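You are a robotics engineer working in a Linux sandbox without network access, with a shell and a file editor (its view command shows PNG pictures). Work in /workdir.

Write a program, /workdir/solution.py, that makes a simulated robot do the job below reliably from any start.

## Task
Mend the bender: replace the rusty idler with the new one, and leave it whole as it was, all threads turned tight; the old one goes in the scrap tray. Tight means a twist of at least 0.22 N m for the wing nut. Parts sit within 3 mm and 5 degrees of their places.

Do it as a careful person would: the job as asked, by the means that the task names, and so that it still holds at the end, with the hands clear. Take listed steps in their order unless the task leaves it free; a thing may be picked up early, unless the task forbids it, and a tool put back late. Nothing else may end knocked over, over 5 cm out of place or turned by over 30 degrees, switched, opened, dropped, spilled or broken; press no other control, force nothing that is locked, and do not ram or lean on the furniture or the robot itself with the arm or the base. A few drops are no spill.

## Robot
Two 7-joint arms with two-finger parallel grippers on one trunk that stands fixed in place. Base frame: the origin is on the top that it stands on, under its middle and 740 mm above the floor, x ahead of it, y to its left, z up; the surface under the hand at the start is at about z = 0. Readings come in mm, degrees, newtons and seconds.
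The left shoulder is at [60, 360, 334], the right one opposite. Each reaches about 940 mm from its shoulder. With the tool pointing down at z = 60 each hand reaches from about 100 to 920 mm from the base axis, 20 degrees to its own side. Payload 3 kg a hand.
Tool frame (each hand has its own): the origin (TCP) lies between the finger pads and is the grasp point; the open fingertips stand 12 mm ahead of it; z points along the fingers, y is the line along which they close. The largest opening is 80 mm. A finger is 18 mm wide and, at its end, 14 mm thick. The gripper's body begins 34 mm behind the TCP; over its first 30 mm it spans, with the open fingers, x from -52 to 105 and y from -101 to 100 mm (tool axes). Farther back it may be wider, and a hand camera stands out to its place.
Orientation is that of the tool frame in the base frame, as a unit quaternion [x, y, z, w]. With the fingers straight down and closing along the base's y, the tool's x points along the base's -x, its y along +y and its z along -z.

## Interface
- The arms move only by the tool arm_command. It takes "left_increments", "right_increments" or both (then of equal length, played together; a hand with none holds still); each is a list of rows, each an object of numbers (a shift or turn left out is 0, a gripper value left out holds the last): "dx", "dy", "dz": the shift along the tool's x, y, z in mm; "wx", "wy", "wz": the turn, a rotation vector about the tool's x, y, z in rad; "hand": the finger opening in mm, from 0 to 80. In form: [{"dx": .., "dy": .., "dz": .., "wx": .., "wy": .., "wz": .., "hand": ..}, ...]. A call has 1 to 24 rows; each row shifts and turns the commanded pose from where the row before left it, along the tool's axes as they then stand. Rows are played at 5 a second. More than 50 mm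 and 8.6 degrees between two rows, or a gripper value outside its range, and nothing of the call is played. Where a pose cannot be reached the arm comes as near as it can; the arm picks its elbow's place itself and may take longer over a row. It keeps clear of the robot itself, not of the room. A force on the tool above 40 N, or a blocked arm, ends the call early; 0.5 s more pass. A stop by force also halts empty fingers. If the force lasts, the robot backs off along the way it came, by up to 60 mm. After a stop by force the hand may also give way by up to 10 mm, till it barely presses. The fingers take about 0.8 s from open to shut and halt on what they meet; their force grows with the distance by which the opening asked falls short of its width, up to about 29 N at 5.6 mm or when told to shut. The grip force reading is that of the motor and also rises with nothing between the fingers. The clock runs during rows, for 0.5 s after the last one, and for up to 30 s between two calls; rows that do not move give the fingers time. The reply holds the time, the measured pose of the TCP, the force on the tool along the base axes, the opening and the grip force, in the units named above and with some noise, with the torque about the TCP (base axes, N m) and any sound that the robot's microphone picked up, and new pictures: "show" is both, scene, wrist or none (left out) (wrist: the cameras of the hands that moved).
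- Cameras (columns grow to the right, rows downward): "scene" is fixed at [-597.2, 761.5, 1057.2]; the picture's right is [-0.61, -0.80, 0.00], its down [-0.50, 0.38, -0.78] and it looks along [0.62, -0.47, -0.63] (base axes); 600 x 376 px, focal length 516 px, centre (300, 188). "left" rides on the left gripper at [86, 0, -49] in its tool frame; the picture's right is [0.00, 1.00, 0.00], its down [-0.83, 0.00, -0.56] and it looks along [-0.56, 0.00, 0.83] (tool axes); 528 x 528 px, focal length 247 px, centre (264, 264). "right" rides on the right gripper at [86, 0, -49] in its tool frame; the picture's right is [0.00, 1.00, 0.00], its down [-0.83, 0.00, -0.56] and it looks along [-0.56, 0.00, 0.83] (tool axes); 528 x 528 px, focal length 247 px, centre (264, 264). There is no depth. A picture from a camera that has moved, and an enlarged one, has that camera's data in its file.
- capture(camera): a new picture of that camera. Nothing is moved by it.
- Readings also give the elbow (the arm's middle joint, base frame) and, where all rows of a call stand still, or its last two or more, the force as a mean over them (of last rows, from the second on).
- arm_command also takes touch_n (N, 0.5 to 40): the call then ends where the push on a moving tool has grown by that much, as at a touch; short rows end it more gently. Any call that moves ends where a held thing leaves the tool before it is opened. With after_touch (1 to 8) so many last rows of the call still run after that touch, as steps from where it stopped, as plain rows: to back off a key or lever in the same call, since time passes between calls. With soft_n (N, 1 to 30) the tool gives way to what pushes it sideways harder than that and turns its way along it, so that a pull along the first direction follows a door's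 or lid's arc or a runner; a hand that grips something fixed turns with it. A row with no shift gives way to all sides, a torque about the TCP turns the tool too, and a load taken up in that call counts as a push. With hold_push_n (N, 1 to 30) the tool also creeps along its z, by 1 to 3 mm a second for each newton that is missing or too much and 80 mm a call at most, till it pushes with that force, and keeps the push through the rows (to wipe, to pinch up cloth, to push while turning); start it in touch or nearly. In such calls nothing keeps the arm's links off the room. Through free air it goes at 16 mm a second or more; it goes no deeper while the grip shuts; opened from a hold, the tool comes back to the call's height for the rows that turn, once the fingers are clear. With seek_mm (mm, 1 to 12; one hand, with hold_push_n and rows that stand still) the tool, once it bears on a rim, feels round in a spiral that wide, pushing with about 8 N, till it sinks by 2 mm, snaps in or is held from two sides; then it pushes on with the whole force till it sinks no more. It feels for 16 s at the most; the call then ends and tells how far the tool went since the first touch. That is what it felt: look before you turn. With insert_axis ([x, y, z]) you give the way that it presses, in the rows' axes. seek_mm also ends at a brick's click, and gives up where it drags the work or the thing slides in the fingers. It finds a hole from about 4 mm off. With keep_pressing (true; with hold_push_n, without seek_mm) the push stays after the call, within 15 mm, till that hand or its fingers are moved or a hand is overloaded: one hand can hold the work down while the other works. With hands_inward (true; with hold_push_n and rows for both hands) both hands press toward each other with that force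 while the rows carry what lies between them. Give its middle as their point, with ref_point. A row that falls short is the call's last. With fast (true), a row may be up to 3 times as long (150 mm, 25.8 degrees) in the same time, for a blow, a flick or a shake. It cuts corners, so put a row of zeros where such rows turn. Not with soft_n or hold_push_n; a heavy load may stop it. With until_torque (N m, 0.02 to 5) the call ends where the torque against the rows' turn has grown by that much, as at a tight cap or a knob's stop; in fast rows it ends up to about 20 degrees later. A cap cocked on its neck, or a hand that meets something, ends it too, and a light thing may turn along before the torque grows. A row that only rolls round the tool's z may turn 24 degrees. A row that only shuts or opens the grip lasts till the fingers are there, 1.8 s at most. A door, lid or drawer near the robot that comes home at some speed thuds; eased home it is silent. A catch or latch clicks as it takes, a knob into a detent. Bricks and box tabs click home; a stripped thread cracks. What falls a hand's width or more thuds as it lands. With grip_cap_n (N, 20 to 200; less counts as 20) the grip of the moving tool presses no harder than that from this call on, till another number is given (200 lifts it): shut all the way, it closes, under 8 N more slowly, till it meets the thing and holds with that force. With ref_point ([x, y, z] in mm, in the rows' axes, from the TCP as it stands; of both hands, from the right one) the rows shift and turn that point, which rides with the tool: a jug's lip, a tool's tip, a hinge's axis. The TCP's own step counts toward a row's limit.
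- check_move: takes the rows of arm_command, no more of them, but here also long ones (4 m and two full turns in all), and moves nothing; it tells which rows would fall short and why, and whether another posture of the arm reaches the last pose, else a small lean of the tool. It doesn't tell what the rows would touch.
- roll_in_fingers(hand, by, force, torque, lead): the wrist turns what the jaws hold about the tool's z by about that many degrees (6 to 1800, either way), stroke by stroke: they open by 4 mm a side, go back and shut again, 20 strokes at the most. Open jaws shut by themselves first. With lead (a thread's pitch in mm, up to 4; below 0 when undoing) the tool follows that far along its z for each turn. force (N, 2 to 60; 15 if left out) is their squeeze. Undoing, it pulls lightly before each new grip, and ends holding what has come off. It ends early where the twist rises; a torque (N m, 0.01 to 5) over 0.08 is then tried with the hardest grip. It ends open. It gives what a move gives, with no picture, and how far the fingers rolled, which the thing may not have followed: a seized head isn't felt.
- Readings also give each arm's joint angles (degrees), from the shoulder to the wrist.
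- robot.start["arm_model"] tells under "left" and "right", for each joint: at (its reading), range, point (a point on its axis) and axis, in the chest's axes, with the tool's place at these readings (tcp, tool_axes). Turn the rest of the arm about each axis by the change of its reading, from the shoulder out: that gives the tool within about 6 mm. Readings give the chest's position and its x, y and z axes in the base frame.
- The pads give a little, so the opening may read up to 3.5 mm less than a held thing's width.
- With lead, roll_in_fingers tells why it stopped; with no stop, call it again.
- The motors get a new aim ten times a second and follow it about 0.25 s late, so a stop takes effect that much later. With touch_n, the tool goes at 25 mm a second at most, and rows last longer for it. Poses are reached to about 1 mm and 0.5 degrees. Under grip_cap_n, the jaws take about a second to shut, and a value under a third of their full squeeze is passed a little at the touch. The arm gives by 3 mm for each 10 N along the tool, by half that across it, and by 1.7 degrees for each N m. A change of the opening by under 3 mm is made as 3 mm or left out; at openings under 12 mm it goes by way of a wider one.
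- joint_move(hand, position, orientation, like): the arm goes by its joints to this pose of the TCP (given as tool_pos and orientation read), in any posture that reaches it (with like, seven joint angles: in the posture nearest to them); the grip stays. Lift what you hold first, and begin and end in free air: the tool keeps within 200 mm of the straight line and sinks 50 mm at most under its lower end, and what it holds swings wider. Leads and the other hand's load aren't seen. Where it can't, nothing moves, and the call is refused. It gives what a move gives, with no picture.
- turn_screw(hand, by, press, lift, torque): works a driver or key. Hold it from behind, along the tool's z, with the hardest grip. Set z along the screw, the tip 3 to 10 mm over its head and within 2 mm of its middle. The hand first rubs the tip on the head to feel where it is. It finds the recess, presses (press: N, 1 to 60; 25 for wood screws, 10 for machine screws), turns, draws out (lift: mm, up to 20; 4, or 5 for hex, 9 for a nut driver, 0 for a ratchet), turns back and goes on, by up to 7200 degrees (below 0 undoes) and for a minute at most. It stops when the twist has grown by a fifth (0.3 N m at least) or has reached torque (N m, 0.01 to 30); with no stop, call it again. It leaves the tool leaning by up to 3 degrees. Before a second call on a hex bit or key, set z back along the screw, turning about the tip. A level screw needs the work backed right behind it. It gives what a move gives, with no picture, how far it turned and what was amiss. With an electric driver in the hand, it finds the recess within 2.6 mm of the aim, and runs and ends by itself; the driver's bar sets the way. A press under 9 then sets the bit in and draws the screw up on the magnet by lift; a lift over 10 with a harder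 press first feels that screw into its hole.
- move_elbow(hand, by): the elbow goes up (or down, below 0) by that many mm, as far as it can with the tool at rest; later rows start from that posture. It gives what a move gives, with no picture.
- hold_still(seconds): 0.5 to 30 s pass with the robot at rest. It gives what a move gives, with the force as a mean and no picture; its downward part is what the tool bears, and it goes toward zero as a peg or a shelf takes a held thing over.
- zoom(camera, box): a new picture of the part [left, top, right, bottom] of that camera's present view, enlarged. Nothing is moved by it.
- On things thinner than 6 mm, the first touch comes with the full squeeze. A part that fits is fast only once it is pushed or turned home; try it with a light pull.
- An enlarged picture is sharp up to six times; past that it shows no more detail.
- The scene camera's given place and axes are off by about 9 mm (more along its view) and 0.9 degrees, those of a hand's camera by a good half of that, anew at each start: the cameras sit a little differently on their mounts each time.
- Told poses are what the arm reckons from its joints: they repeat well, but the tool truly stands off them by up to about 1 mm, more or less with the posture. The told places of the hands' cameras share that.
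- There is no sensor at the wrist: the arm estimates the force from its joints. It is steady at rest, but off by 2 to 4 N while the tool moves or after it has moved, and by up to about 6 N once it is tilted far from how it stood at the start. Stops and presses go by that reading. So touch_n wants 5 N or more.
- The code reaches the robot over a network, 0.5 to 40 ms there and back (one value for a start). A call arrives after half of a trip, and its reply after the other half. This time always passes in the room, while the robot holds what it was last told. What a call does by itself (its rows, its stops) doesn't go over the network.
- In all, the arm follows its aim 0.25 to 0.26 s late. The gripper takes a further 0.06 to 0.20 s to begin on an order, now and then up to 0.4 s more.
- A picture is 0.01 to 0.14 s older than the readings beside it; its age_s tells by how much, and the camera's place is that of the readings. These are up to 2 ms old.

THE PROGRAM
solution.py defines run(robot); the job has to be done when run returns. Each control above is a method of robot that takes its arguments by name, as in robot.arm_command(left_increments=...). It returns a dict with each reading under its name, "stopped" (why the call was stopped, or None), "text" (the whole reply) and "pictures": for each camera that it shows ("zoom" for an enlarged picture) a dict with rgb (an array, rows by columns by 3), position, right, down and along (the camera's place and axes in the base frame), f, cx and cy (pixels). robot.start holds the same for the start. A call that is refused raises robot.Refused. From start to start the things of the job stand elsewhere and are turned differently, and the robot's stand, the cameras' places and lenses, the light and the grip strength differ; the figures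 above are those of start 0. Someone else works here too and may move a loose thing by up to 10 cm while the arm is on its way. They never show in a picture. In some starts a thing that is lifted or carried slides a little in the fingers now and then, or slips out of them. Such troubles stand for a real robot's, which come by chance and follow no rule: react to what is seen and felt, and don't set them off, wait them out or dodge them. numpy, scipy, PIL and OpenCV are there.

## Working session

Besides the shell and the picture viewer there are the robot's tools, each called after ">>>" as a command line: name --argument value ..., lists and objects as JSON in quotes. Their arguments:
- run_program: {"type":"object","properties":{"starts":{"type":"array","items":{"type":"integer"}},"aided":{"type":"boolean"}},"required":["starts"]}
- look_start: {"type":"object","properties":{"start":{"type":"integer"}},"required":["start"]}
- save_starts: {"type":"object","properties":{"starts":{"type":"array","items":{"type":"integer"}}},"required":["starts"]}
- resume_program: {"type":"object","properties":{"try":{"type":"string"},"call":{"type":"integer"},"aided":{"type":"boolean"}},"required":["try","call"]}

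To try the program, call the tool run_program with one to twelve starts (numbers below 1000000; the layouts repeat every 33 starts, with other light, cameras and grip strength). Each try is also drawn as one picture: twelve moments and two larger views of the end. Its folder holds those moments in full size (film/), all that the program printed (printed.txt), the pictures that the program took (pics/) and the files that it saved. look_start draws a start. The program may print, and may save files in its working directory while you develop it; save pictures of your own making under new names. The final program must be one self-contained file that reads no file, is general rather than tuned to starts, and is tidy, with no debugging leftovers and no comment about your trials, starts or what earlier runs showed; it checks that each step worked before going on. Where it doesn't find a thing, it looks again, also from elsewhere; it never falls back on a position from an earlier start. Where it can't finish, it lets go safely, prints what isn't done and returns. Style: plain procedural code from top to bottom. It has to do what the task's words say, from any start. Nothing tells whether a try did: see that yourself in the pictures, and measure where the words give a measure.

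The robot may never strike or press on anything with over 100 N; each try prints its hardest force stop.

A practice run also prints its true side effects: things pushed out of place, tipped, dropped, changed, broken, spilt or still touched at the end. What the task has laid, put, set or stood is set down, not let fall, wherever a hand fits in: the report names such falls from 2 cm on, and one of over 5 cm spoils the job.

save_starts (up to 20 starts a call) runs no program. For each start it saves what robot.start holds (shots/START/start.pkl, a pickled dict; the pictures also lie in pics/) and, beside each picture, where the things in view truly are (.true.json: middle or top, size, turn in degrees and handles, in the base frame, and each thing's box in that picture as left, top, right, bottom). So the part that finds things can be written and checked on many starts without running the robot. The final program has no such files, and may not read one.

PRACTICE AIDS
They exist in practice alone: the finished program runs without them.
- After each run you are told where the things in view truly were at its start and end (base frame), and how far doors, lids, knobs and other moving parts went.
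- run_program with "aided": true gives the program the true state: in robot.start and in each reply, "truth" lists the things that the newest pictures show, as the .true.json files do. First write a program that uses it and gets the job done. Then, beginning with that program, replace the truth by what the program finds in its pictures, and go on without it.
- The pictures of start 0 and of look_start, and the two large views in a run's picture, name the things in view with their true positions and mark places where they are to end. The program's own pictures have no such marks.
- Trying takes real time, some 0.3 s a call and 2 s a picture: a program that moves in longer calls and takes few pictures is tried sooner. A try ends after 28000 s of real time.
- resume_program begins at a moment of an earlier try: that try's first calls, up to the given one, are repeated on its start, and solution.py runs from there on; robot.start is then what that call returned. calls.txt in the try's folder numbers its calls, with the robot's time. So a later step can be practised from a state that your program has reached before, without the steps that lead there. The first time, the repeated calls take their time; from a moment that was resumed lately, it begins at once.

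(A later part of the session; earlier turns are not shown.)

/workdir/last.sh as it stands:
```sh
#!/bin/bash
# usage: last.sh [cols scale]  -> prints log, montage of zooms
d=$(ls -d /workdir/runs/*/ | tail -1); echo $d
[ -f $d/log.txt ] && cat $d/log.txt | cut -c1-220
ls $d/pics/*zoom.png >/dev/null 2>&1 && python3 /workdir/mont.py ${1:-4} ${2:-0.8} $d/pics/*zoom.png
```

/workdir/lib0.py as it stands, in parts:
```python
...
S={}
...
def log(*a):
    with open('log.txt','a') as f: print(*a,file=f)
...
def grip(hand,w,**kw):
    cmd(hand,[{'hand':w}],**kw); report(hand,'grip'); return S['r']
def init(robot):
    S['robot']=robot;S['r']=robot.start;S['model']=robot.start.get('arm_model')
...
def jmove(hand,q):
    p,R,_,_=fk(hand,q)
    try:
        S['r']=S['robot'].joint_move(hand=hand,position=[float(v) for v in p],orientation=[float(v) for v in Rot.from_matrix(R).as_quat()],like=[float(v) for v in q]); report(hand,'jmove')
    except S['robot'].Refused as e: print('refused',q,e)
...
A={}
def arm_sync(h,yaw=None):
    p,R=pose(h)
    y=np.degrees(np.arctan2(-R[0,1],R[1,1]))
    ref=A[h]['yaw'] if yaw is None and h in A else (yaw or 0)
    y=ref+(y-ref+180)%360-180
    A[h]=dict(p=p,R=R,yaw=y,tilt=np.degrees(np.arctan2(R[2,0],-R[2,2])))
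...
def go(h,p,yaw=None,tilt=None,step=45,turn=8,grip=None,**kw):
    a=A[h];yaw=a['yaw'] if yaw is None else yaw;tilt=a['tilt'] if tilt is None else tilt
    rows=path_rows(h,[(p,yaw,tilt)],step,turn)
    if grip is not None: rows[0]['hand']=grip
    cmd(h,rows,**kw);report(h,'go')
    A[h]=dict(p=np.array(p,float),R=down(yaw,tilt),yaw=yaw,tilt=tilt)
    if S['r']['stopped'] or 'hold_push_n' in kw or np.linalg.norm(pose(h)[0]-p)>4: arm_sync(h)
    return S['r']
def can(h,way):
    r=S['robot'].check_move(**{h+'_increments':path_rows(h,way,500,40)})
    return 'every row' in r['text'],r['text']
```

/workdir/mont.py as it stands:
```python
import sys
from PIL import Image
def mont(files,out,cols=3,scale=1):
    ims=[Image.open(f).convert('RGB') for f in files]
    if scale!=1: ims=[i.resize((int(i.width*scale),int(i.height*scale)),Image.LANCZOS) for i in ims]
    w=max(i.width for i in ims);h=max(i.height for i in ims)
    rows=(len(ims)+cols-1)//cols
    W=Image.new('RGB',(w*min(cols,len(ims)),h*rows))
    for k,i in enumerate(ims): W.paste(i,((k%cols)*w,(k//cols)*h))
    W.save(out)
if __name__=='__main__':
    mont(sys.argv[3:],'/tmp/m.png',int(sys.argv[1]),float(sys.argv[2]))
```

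View /tmp/m.png

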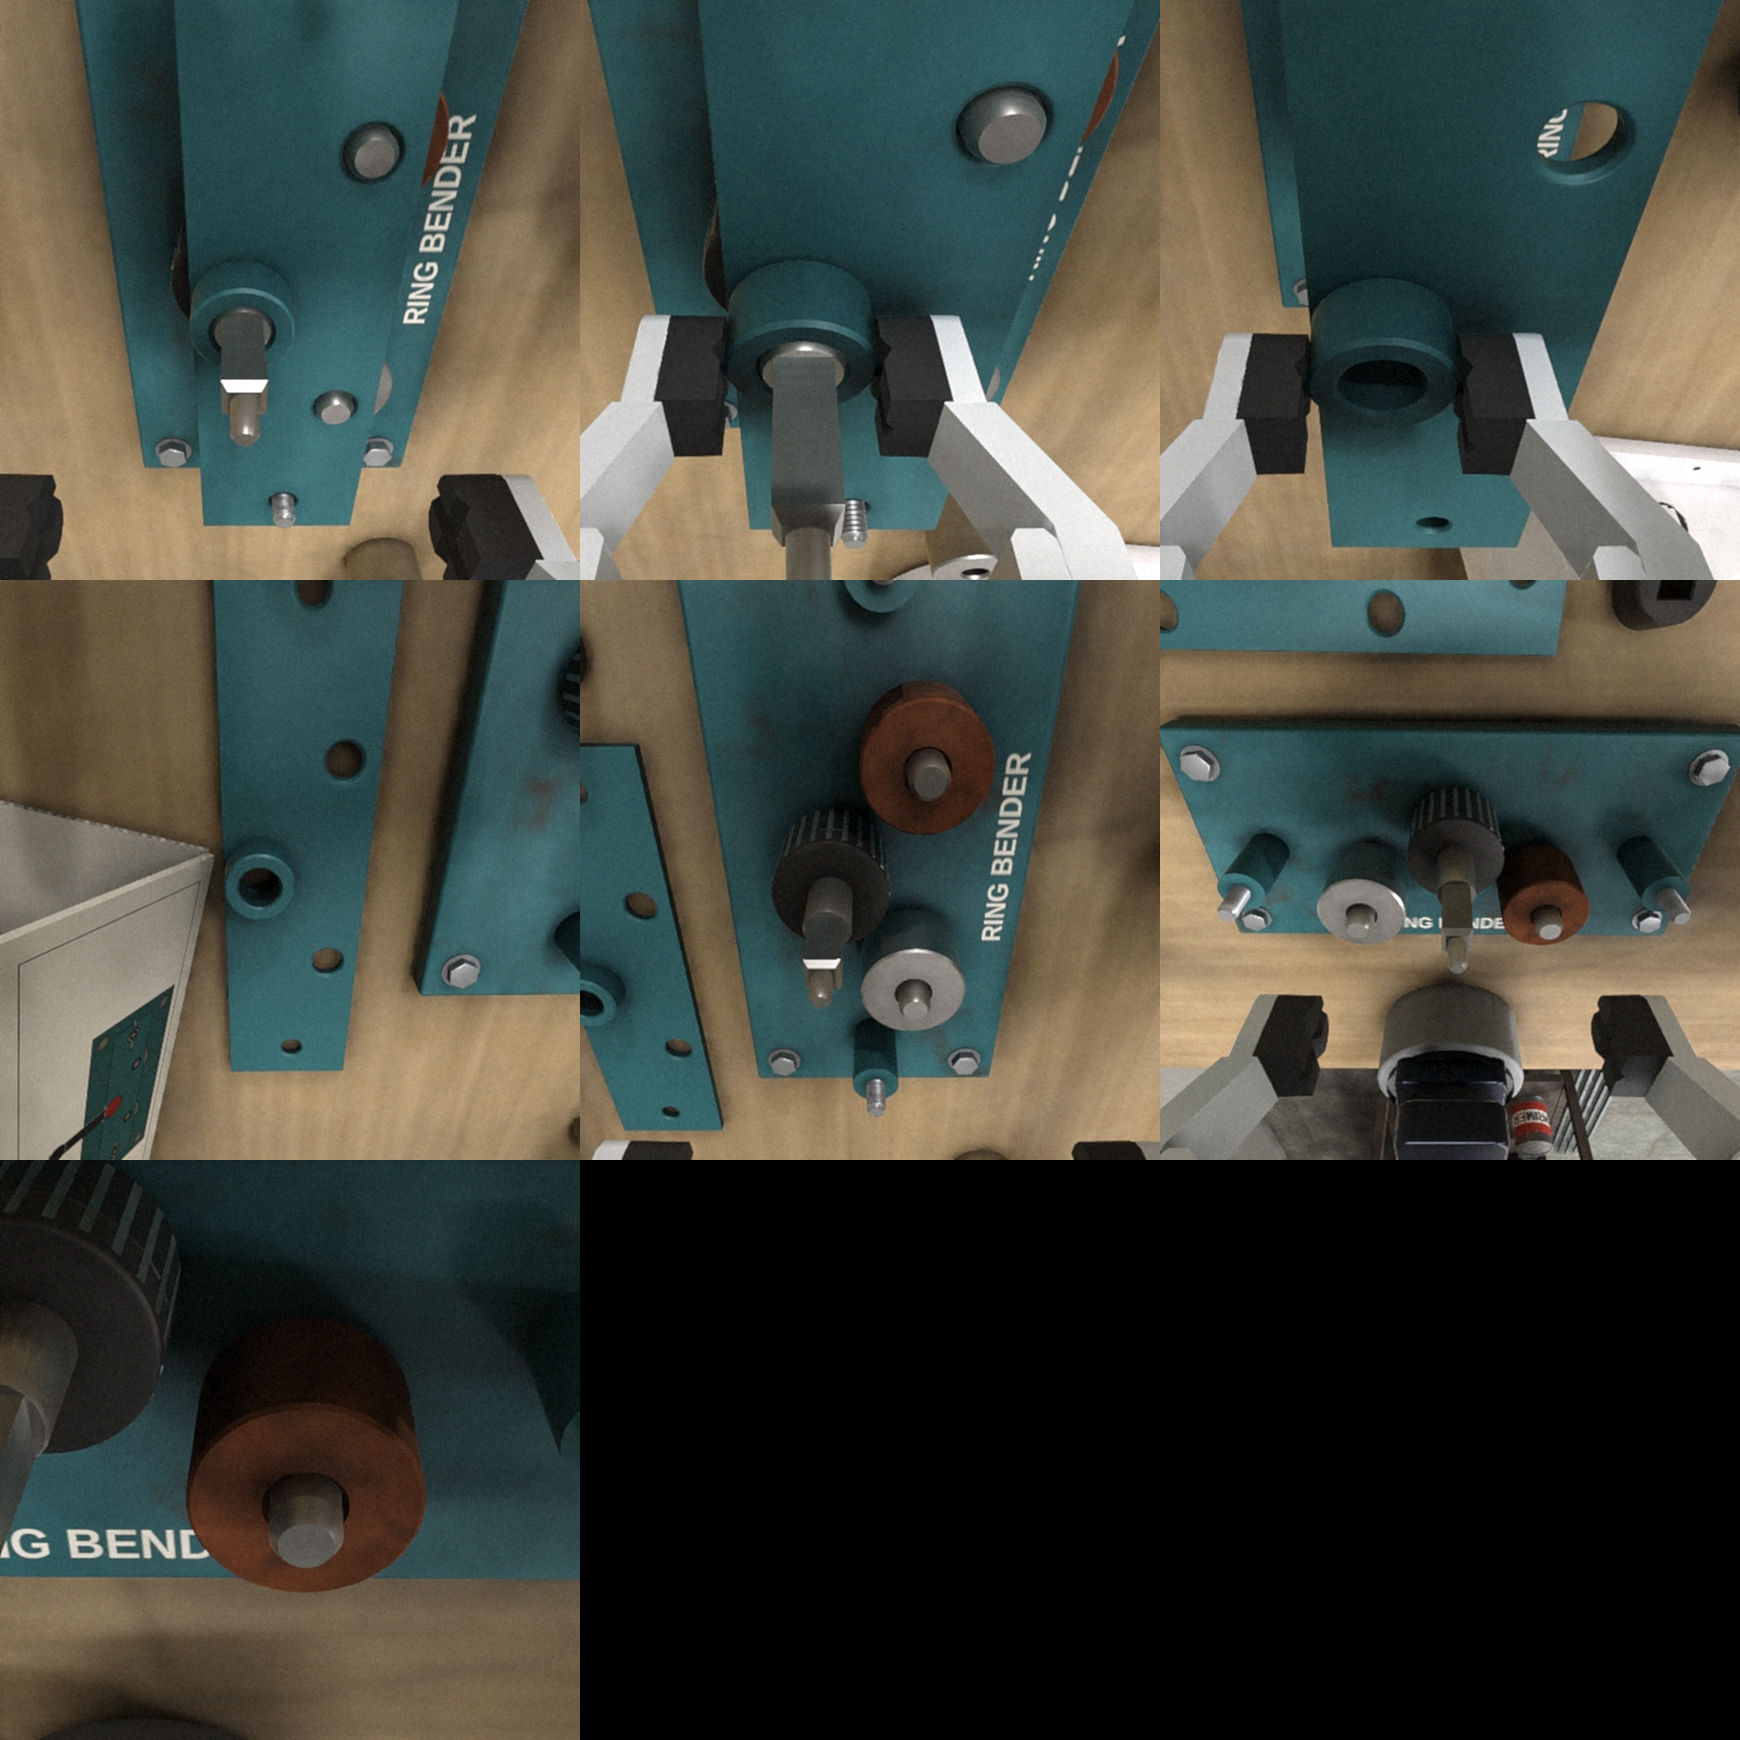

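```bash
cd /workdir
cat > t.py <<'E'
def run(robot):
    init(robot); h='right';arm_sync('left',0);arm_sync('right',0);S['q']=1
    C=np.array([120,150,0.])
    go('left',[400,500,450]);go(h,[400,-150,350],90)
    go('left',[250,700,450],30,0)
    jmove('left',[62,12,-125,100,0,68,-30])
    def put(P,yaw):
        go(h,np.r_[A[h]['p'][:2],160]);go(h,np.r_[P[:2],160],yaw);go(h,P+[0,0,15]);go(h,P-[0,0,6],touch_n=6);grip(h,70);go(h,np.r_[P[:2],160])
    go(h,C+[16,0,170],135);go(h,C+[16.5,0,106],grip=50);grip(h,0);go(h,C+[16.5,0,125],step=4);put(C+[200,-170,14],135)
    go(h,C+[16,0,170],0);go(h,C+[16,0,84],grip=50);grip(h,0);go(h,C+[16,0,130],step=4);put(C+[130,-220,16],0)
    N=C+[0,92,72]
    go(h,C+[50,0,200],180)
    for tilt in (28,32,36):
      for y0 in (275,-35):
        ok=[]
        for y in ((260,265,270,275,280,290,300,310,315,320,325,330) if y0>0 else (-20,-25,-30,-35,-40,-50,-60,-70,-80,-85,-90,-95)):
            g,t=can(h,[(C+[50,0,200],y0,tilt),(N+[15,-30,70],y0,tilt),(N+[15,-30,10],(y0+y)/2,tilt),(N+[7,-14,0],y,tilt),(N,y,tilt)])
            ok.append('%d:%s'%(y,'OK' if g else t.split('short: row ')[1].split(' (')[0].replace(' ','')+'/'+t.split('short by ')[1].split('.')[0]+('' if 'other arm' in t else t.split(': ')[2][:30])))
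        log(tilt,' '.join(ok))
E
cat lib0.py t.py > solution.py
```

```text
(no output)
```

>>> run_program --starts '[0]'

```text
start 0: the program ran to its end; ended at 47 s after 97 calls; force stops 0; side effects: none; picture: runs/019_start0/film.png
truly, at the start (base frame, mm): idler middle [106.0, 192.0, 31.0], turned -90.0 degrees; idler middle [232.0, 94.0, 15.0], turned -100.0 degrees; top plate middle [122.0, 150.0, 57.0], turned -90.0 degrees; crank middle [175.0, 150.0, 100.0], turned 0.0 degrees; wing nut middle [120.0, 242.0, 65.0], turned -90.0 degrees; wing nut middle [120.0, 58.0, 65.0], turned -90.0 degrees; shaft cap middle [137.0, 150.0, 102.0], turned -90.0 degrees; rusty idler middle [106.0, 108.0, 31.0], turned -90.0 degrees; scrap tray top [160.0, -170.0, 4.0], turned -90.0 degrees; rolled hoop middle [460.0, -310.0, 10.0], turned -90.0 degrees; rolled hoop middle [440.0, -150.0, 10.0], turned -90.0 degrees; leaflet middle [429.0, 367.0, 133.0], turned -84.0 degrees; scrap tray middle [160.0, -170.0, 15.0], turned -90.0 degrees
truly, at the end (base frame, mm): idler middle [106.0, 192.0, 31.0], turned -90.0 degrees; idler middle [232.0, 94.0, 15.0], turned -100.0 degrees; drive roller middle [136.0, 150.0, 59.0], turned -91.0 degrees; top plate middle [122.0, 150.0, 57.0], turned -90.0 degrees; crank middle [290.0, -72.0, 30.0], turned -3.0 degrees; wing nut middle [120.0, 242.0, 65.0], turned -90.0 degrees; wing nut middle [120.0, 58.0, 65.0], turned -90.0 degrees; shaft cap middle [321.0, -21.0, 10.0], turned -90.0 degrees; rusty idler middle [106.0, 108.0, 31.0], turned -90.0 degrees; scrap tray top [160.0, -170.0, 4.0], turned -90.0 degrees; leaflet middle [429.0, 367.0, 133.0], turned -84.0 degrees; scrap tray middle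 [160.0, -170.0, 15.0], turned -90.0 degrees; rolled hoop middle [440.0, -150.0, 10.0], turned -90.0 degrees
```

```bash
cd /workdir; ./last.sh 3 1.1 >/dev/null; d=$(ls -d /workdir/runs/*/ | tail -1); grep -E "jmove|STOP" $d/log.txt | cut -c1-200; tail -7 $d/log.txt;  tail -1 $d/calls.txt
```

```text
jmove 10 [352.5 864.5 549.1] yaw 30.0 F -0.8 -2.5 -0.4 T 0.29 -0.03 0.09 w 80.0 ('q', [58, 14, -122, 100, 2, 68, -31])  
go 22 [320.  -20.6  13.4] yaw 135.0 F 0.3 -1.6 3.1 T 0.2 0.14 -0.02 w 24.6 ('q', [40, 25, 8, 147, -22, 9, -66]) STOP in row 1 (right hand): the force on the tool changed by as much as  
go 38 [249.9 -69.4  16.6] yaw -0.0 F 0.8 -1.3 4.3 T 0.27 0.19 0.0 w 25.9 ('q', [49, 19, 2, 161, -26, 1, 76]) STOP in row 1 (right hand): the force on the tool changed by as much as  
go 46 [169.7 149.2 200.9] yaw -179.7 F 0.5 -1.8 3.5 T 0.26 0.1 -0.06 w 70.3 ('q', [49, 7, 29, 132, -6, 42, -98])  
28 260:7/7the arm would meet the robot's 265:OK 270:OK 275:OK 280:OK 290:OK 300:OK 310:OK 315:OK 320:OK 325:OK 330:6,7/3joint 2, 7 at its end (1 is at
28 -20:10/13the arm would meet the robot's -25:10/10the arm would meet the robot's -30:10/6the arm would meet the robot's -35:OK -40:OK -50:OK -60:OK -70:OK -80:OK -85:OK -90:OK -95:OK
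32 260:7/7the arm would meet the robot's 265:OK 270:OK 275:OK 280:OK 290:OK 300:OK 310:OK 315:OK 320:OK 325:7/8the arm would meet the robot's 330:6,7/4joint 2, 7 at its end (1 is at
32 -20:10/14the arm would meet the robot's -25:10/10the arm would meet the robot's -30:10/6the arm would meet the robot's -35:OK -40:OK -50:OK -60:OK -70:OK -80:OK -85:OK -90:OK -95:OK
36 260:7/7the arm would meet the robot's 265:OK 270:OK 275:OK 280:OK 290:OK 300:OK 310:OK 315:OK 320:OK 325:7/9joint 2, 7 at its end (1 is at 330:6,7/5joint 2, 7 at its end (1 is at
36 -20:10/14the arm would meet the robot's -25:10/10the arm would meet the robot's -30:10/6the arm would meet the robot's -35:OK -40:OK -50:OK -60:OK -70:OK -80:OK -85:OK -90:OK -95:OK
97 47.4 s check_move
```

```bash
cd /workdir; ls; cat lib0.py; cat t.py; cat dev.py; cat last.sh; cat mont.py
```

```text
dev.py
last.sh
lib0.py
mont.py
pics
runs
shots
solution.py
start0
t.py
import numpy as np
from scipy.spatial.transform import Rotation as Rot
np.set_printoptions(precision=1,suppress=True,linewidth=160)
S={}
def down(yaw,tilt=0,roll=0):
    return (Rot.from_euler('z',yaw,degrees=True)*Rot.from_quat([0,1,0,0])*Rot.from_euler('y',tilt,degrees=True)*Rot.from_euler('x',roll,degrees=True)).as_matrix()
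def pose(hand):
    r=S['r']; return np.array(r[hand+'_tool_pos'],float),Rot.from_quat(r[hand+'_orientation']).as_matrix()
def yaw_of(R): return np.degrees(np.arctan2(-R[1,0],-R[0,0]))
def rows_to(p0,R0,p1,R1,step=45,turn=8,w=None):
    if w is None: w=Rot.from_matrix(R0.T@R1).as_rotvec()
    n=int(max(1,np.ceil(np.linalg.norm(p1-p0)/step),np.ceil(np.degrees(np.linalg.norm(w))/turn)))
    rows=[];R=R0
    for i in range(n):
        d=R.T@(p1-p0)/n
        rows.append(dict(dx=d[0],dy=d[1],dz=d[2],wx=w[0]/n,wy=w[1]/n,wz=w[2]/n))
        R=R@Rot.from_rotvec(w/n).as_matrix()
    return [{k:float(v) for k,v in r.items()} for r in rows]
def log(*a):
    with open('log.txt','a') as f: print(*a,file=f)
def report(hand,tag=''):
    r=S['r'];p,R=pose(hand)
    extra=[l[:90] for l in r['text'].split('\n') if not l.startswith(('time','left','right','chest','head pan','stopped','stops so far'))]
    log(tag,'%.0f'%r['time'],p,'yaw %.1f'%yaw_of(R),'F',*r[hand+'_wrist_force'],'T',*r[hand+'_torque'],'w',r[hand+'_width'],('q',[round(v) for v in r[hand+'_joint angles']]) if S.get('q') else '','STOP '+str(r['stopped'])[8:75] if r['stopped'] else '',extra or '')
def cmd(hand,rows,**kw):
    for i in range(0,len(rows),24):
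        S['r']=S['robot'].arm_command(**{hand+'_increments':rows[i:i+24]},**kw)
        if S['r']['stopped']: break
    return S['r']
def move(hand,p,R=None,step=45,turn=8,w=None,grip=None,**kw):
    p0,R0=pose(hand)
    rows=rows_to(p0,R0,np.array(p,float),R0 if R is None else R,step,turn,w)
    if grip is not None: rows[0]['hand']=grip
    cmd(hand,rows,**kw); report(hand,'move')
    return S['r']
def grip(hand,w,**kw):
    cmd(hand,[{'hand':w}],**kw); report(hand,'grip'); return S['r']
def init(robot):
    S['robot']=robot;S['r']=robot.start;S['model']=robot.start.get('arm_model')
def snap(c):
    return S['robot'].capture(camera=c)['pictures'][c]
def proj(p,P):
    d=np.array(P,float)-p['position']
    return np.array([p['cx']+p['f']*d@p['right']/(d@p['along']), p['cy']+p['f']*d@p['down']/(d@p['along'])])
def zoom_at(c,pic,P,half):
    u,v=proj(pic,P)
    H,W=pic['rgb'].shape[:2]
    u=min(max(u,half),W-half);v=min(max(v,half),H-half)
    return S['robot'].zoom(camera=c,box=[int(u-half),int(v-half),int(u+half),int(v+half)])['pictures']['zoom']
def fk(hand,q,model=None):
    m=(model or S['model'])[hand]
    R=np.eye(3);t=np.zeros(3);pts=[];axes=[]
    for a0,a,P,ax in zip(m['at'],q,m['point'],m['axis']):
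        P=np.array(P);ax=np.array(ax)/np.linalg.norm(ax)
        pts.append(R@P+t+[0,0,334]);axes.append(R@ax)
        Q=Rot.from_rotvec(ax*np.radians(a-a0)).as_matrix()
        t=t+R@(P-Q@P);R=R@Q
    return R@np.array(m['tcp'])+t+[0,0,334],R@np.array(m['tool_axes']).T,np.array(pts),np.array(axes)
def jmove(hand,q):
    p,R,_,_=fk(hand,q)
    try:
        S['r']=S['robot'].joint_move(hand=hand,position=[float(v) for v in p],orientation=[float(v) for v in Rot.from_matrix(R).as_quat()],like=[float(v) for v in q]); report(hand,'jmove')
    except S['robot'].Refused as e: print('refused',q,e)
def check(hand,path):
    p0,R0=pose(hand);rows=[]
    for p,R in path:
        rows+=rows_to(p0,R0,np.array(p,float),R,4000,1000);p0,R0=np.array(p,float),R
    return S['robot'].check_move(**{hand+'_increments':rows})
import re
def short(r):
    t=r['text']
    if 'every row' in t: return 0,0,''
    m=re.search(r'\(row (\d+): (.*?); short by ([\d.]+) mm and ([\d.]+)',t)
    return int(m.group(1)),float(m.group(3)),m.group(2)
def truth(*names):
    for t in S['r'].get('truth',[]):
        if any(n in t['name'] for n in names): log('      T',t['name'],t.get('centre'),t['yaw'],t.get('tilt'),t.get('foot_top_z'))
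def shot(h,P,half=45):
    p=snap(h); return zoom_at(h,p,P,half)
def spin(h,deg,dz=0,step=20,**kw):
    n=int(np.ceil(abs(deg)/step))
    cmd(h,[{'wz':-np.radians(deg)/n,'dz':-dz/n}]*n,**kw);report(h,'spin%d'%deg)
A={}
def arm_sync(h,yaw=None):
    p,R=pose(h)
    y=np.degrees(np.arctan2(-R[0,1],R[1,1]))
    ref=A[h]['yaw'] if yaw is None and h in A else (yaw or 0)
    y=ref+(y-ref+180)%360-180
    A[h]=dict(p=p,R=R,yaw=y,tilt=np.degrees(np.arctan2(R[2,0],-R[2,2])))
def path_rows(h,way,step=45,turn=8):
    a=A[h];p,R,yaw,tilt=a['p'],a['R'],a['yaw'],a['tilt'];rows=[]
    for p1,y1,t1 in way:
        p1=np.array(p1,float)
        n=int(max(1,np.ceil(np.linalg.norm(p1-p)/step),np.ceil(np.hypot(y1-yaw,t1-tilt)/turn)))
        d=(p1-p)/n
        for i in range(1,n+1):
            R1=down(yaw+(y1-yaw)*i/n,tilt+(t1-tilt)*i/n)
            rows.append(dict(zip(('dx','dy','dz','wx','wy','wz'),map(float,np.r_[R.T@d,Rot.from_matrix(R.T@R1).as_rotvec()]))));R=R1
        p,yaw,tilt=p1,y1,t1
    return rows
def go(h,p,yaw=None,tilt=None,step=45,turn=8,grip=None,**kw):
    a=A[h];yaw=a['yaw'] if yaw is None else yaw;tilt=a['tilt'] if tilt is None else tilt
    rows=path_rows(h,[(p,yaw,tilt)],step,turn)
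    if grip is not None: rows[0]['hand']=grip
    cmd(h,rows,**kw);report(h,'go')
    A[h]=dict(p=np.array(p,float),R=down(yaw,tilt),yaw=yaw,tilt=tilt)
    if S['r']['stopped'] or 'hold_push_n' in kw or np.linalg.norm(pose(h)[0]-p)>4: arm_sync(h)
    return S['r']
def can(h,way):
    r=S['robot'].check_move(**{h+'_increments':path_rows(h,way,500,40)})
    return 'every row' in r['text'],r['text']
def run(robot):
    init(robot); h='right';arm_sync('left',0);arm_sync('right',0);S['q']=1
    C=np.array([120,150,0.])
    go('left',[400,500,450]);go(h,[400,-150,350],90)
    go('left',[250,700,450],30,0)
    jmove('left',[62,12,-125,100,0,68,-30])
    def put(P,yaw):
        go(h,np.r_[A[h]['p'][:2],160]);go(h,np.r_[P[:2],160],yaw);go(h,P+[0,0,15]);go(h,P-[0,0,6],touch_n=6);grip(h,70);go(h,np.r_[P[:2],160])
    go(h,C+[16,0,170],135);go(h,C+[16.5,0,106],grip=50);grip(h,0);go(h,C+[16.5,0,125],step=4);put(C+[200,-170,14],135)
    go(h,C+[16,0,170],0);go(h,C+[16,0,84],grip=50);grip(h,0);go(h,C+[16,0,130],step=4);put(C+[130,-220,16],0)
    N=C+[0,92,72]
    go(h,C+[50,0,200],180)
    for tilt in (28,32,36):
      for y0 in (275,-35):
        ok=[]
        for y in ((260,265,270,275,280,290,300,310,315,320,325,330) if y0>0 else (-20,-25,-30,-35,-40,-50,-60,-70,-80,-85,-90,-95)):
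            g,t=can(h,[(C+[50,0,200],y0,tilt),(N+[15,-30,70],y0,tilt),(N+[15,-30,10],(y0+y)/2,tilt),(N+[7,-14,0],y,tilt),(N,y,tilt)])
            ok.append('%d:%s'%(y,'OK' if g else t.split('short: row ')[1].split(' (')[0].replace(' ','')+'/'+t.split('short by ')[1].split('.')[0]+('' if 'other arm' in t else t.split(': ')[2][:30])))
        log(tilt,' '.join(ok))
import json,glob,numpy as np
from PIL import Image
np.set_printoptions(precision=1,suppress=True,linewidth=160)
def load(f):
    d=json.load(open(f[:-4]+'.json'))
    d={k:(np.array(v,float) if isinstance(v,list) else v) for k,v in d.items()}
    d['rgb']=np.array(Image.open(f).convert('RGB'));return d
def ray(p,u,v): return p['along']+p['right']*(u-p['cx'])/p['f']+p['down']*(v-p['cy'])/p['f']
def hit(p,u,v,axis,val):
    r=ray(p,u,v);return p['position']+r*(val-p['position'][axis])/r[axis]
#!/bin/bash
# usage: last.sh [cols scale]  -> prints log, montage of zooms
d=$(ls -d /workdir/runs/*/ | tail -1); echo $d
[ -f $d/log.txt ] && cat $d/log.txt | cut -c1-220
ls $d/pics/*zoom.png >/dev/null 2>&1 && python3 /workdir/mont.py ${1:-4} ${2:-0.8} $d/pics/*zoom.png
import sys
from PIL import Image
def mont(files,out,cols=3,scale=1):
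    ims=[Image.open(f).convert('RGB') for f in files]
    if scale!=1: ims=[i.resize((int(i.width*scale),int(i.height*scale)),Image.LANCZOS) for i in ims]
    w=max(i.width for i in ims);h=max(i.height for i in ims)
    rows=(len(ims)+cols-1)//cols
    W=Image.new('RGB',(w*min(cols,len(ims)),h*rows))
    for k,i in enumerate(ims): W.paste(i,((k%cols)*w,(k//cols)*h))
    W.save(out)
if __name__=='__main__':
    mont(sys.argv[3:],'/tmp/m.png',int(sys.argv[1]),float(sys.argv[2]))
```

View /workdir/start0/pics/000_scene.png

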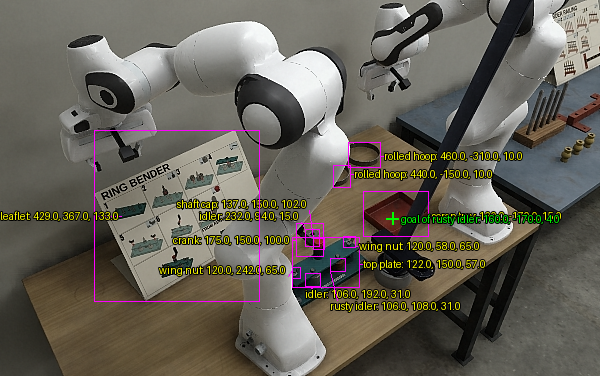

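```bash
cd /workdir; ls runs; ls runs/018_start17/pics | tail -40; python3 mont.py 4 0.75 $(ls runs/018_start17/pics/*.png | tail -12)
```

```text
002_start1
004_start3
005_start3
006_start9
007_start16
008_start16
009_start17
010_start17
011_start17
012_start17
013_start17
014_start17
015_start17
016_start17
017_start15
018_start17
019_start0
295_right.json
295_right.png
296_zoom.json
296_zoom.png
299_right.json
299_right.png
300_zoom.json
300_zoom.png
305_right.json
305_right.png
306_zoom.json
306_zoom.png
314_right.json
314_right.png
315_zoom.json
315_zoom.png
317_right.json
317_right.png
318_zoom.json
318_zoom.png
320_right.json
320_right.png
321_zoom.json
321_zoom.png
323_right.json
323_right.png
324_zoom.json
324_zoom.png
```

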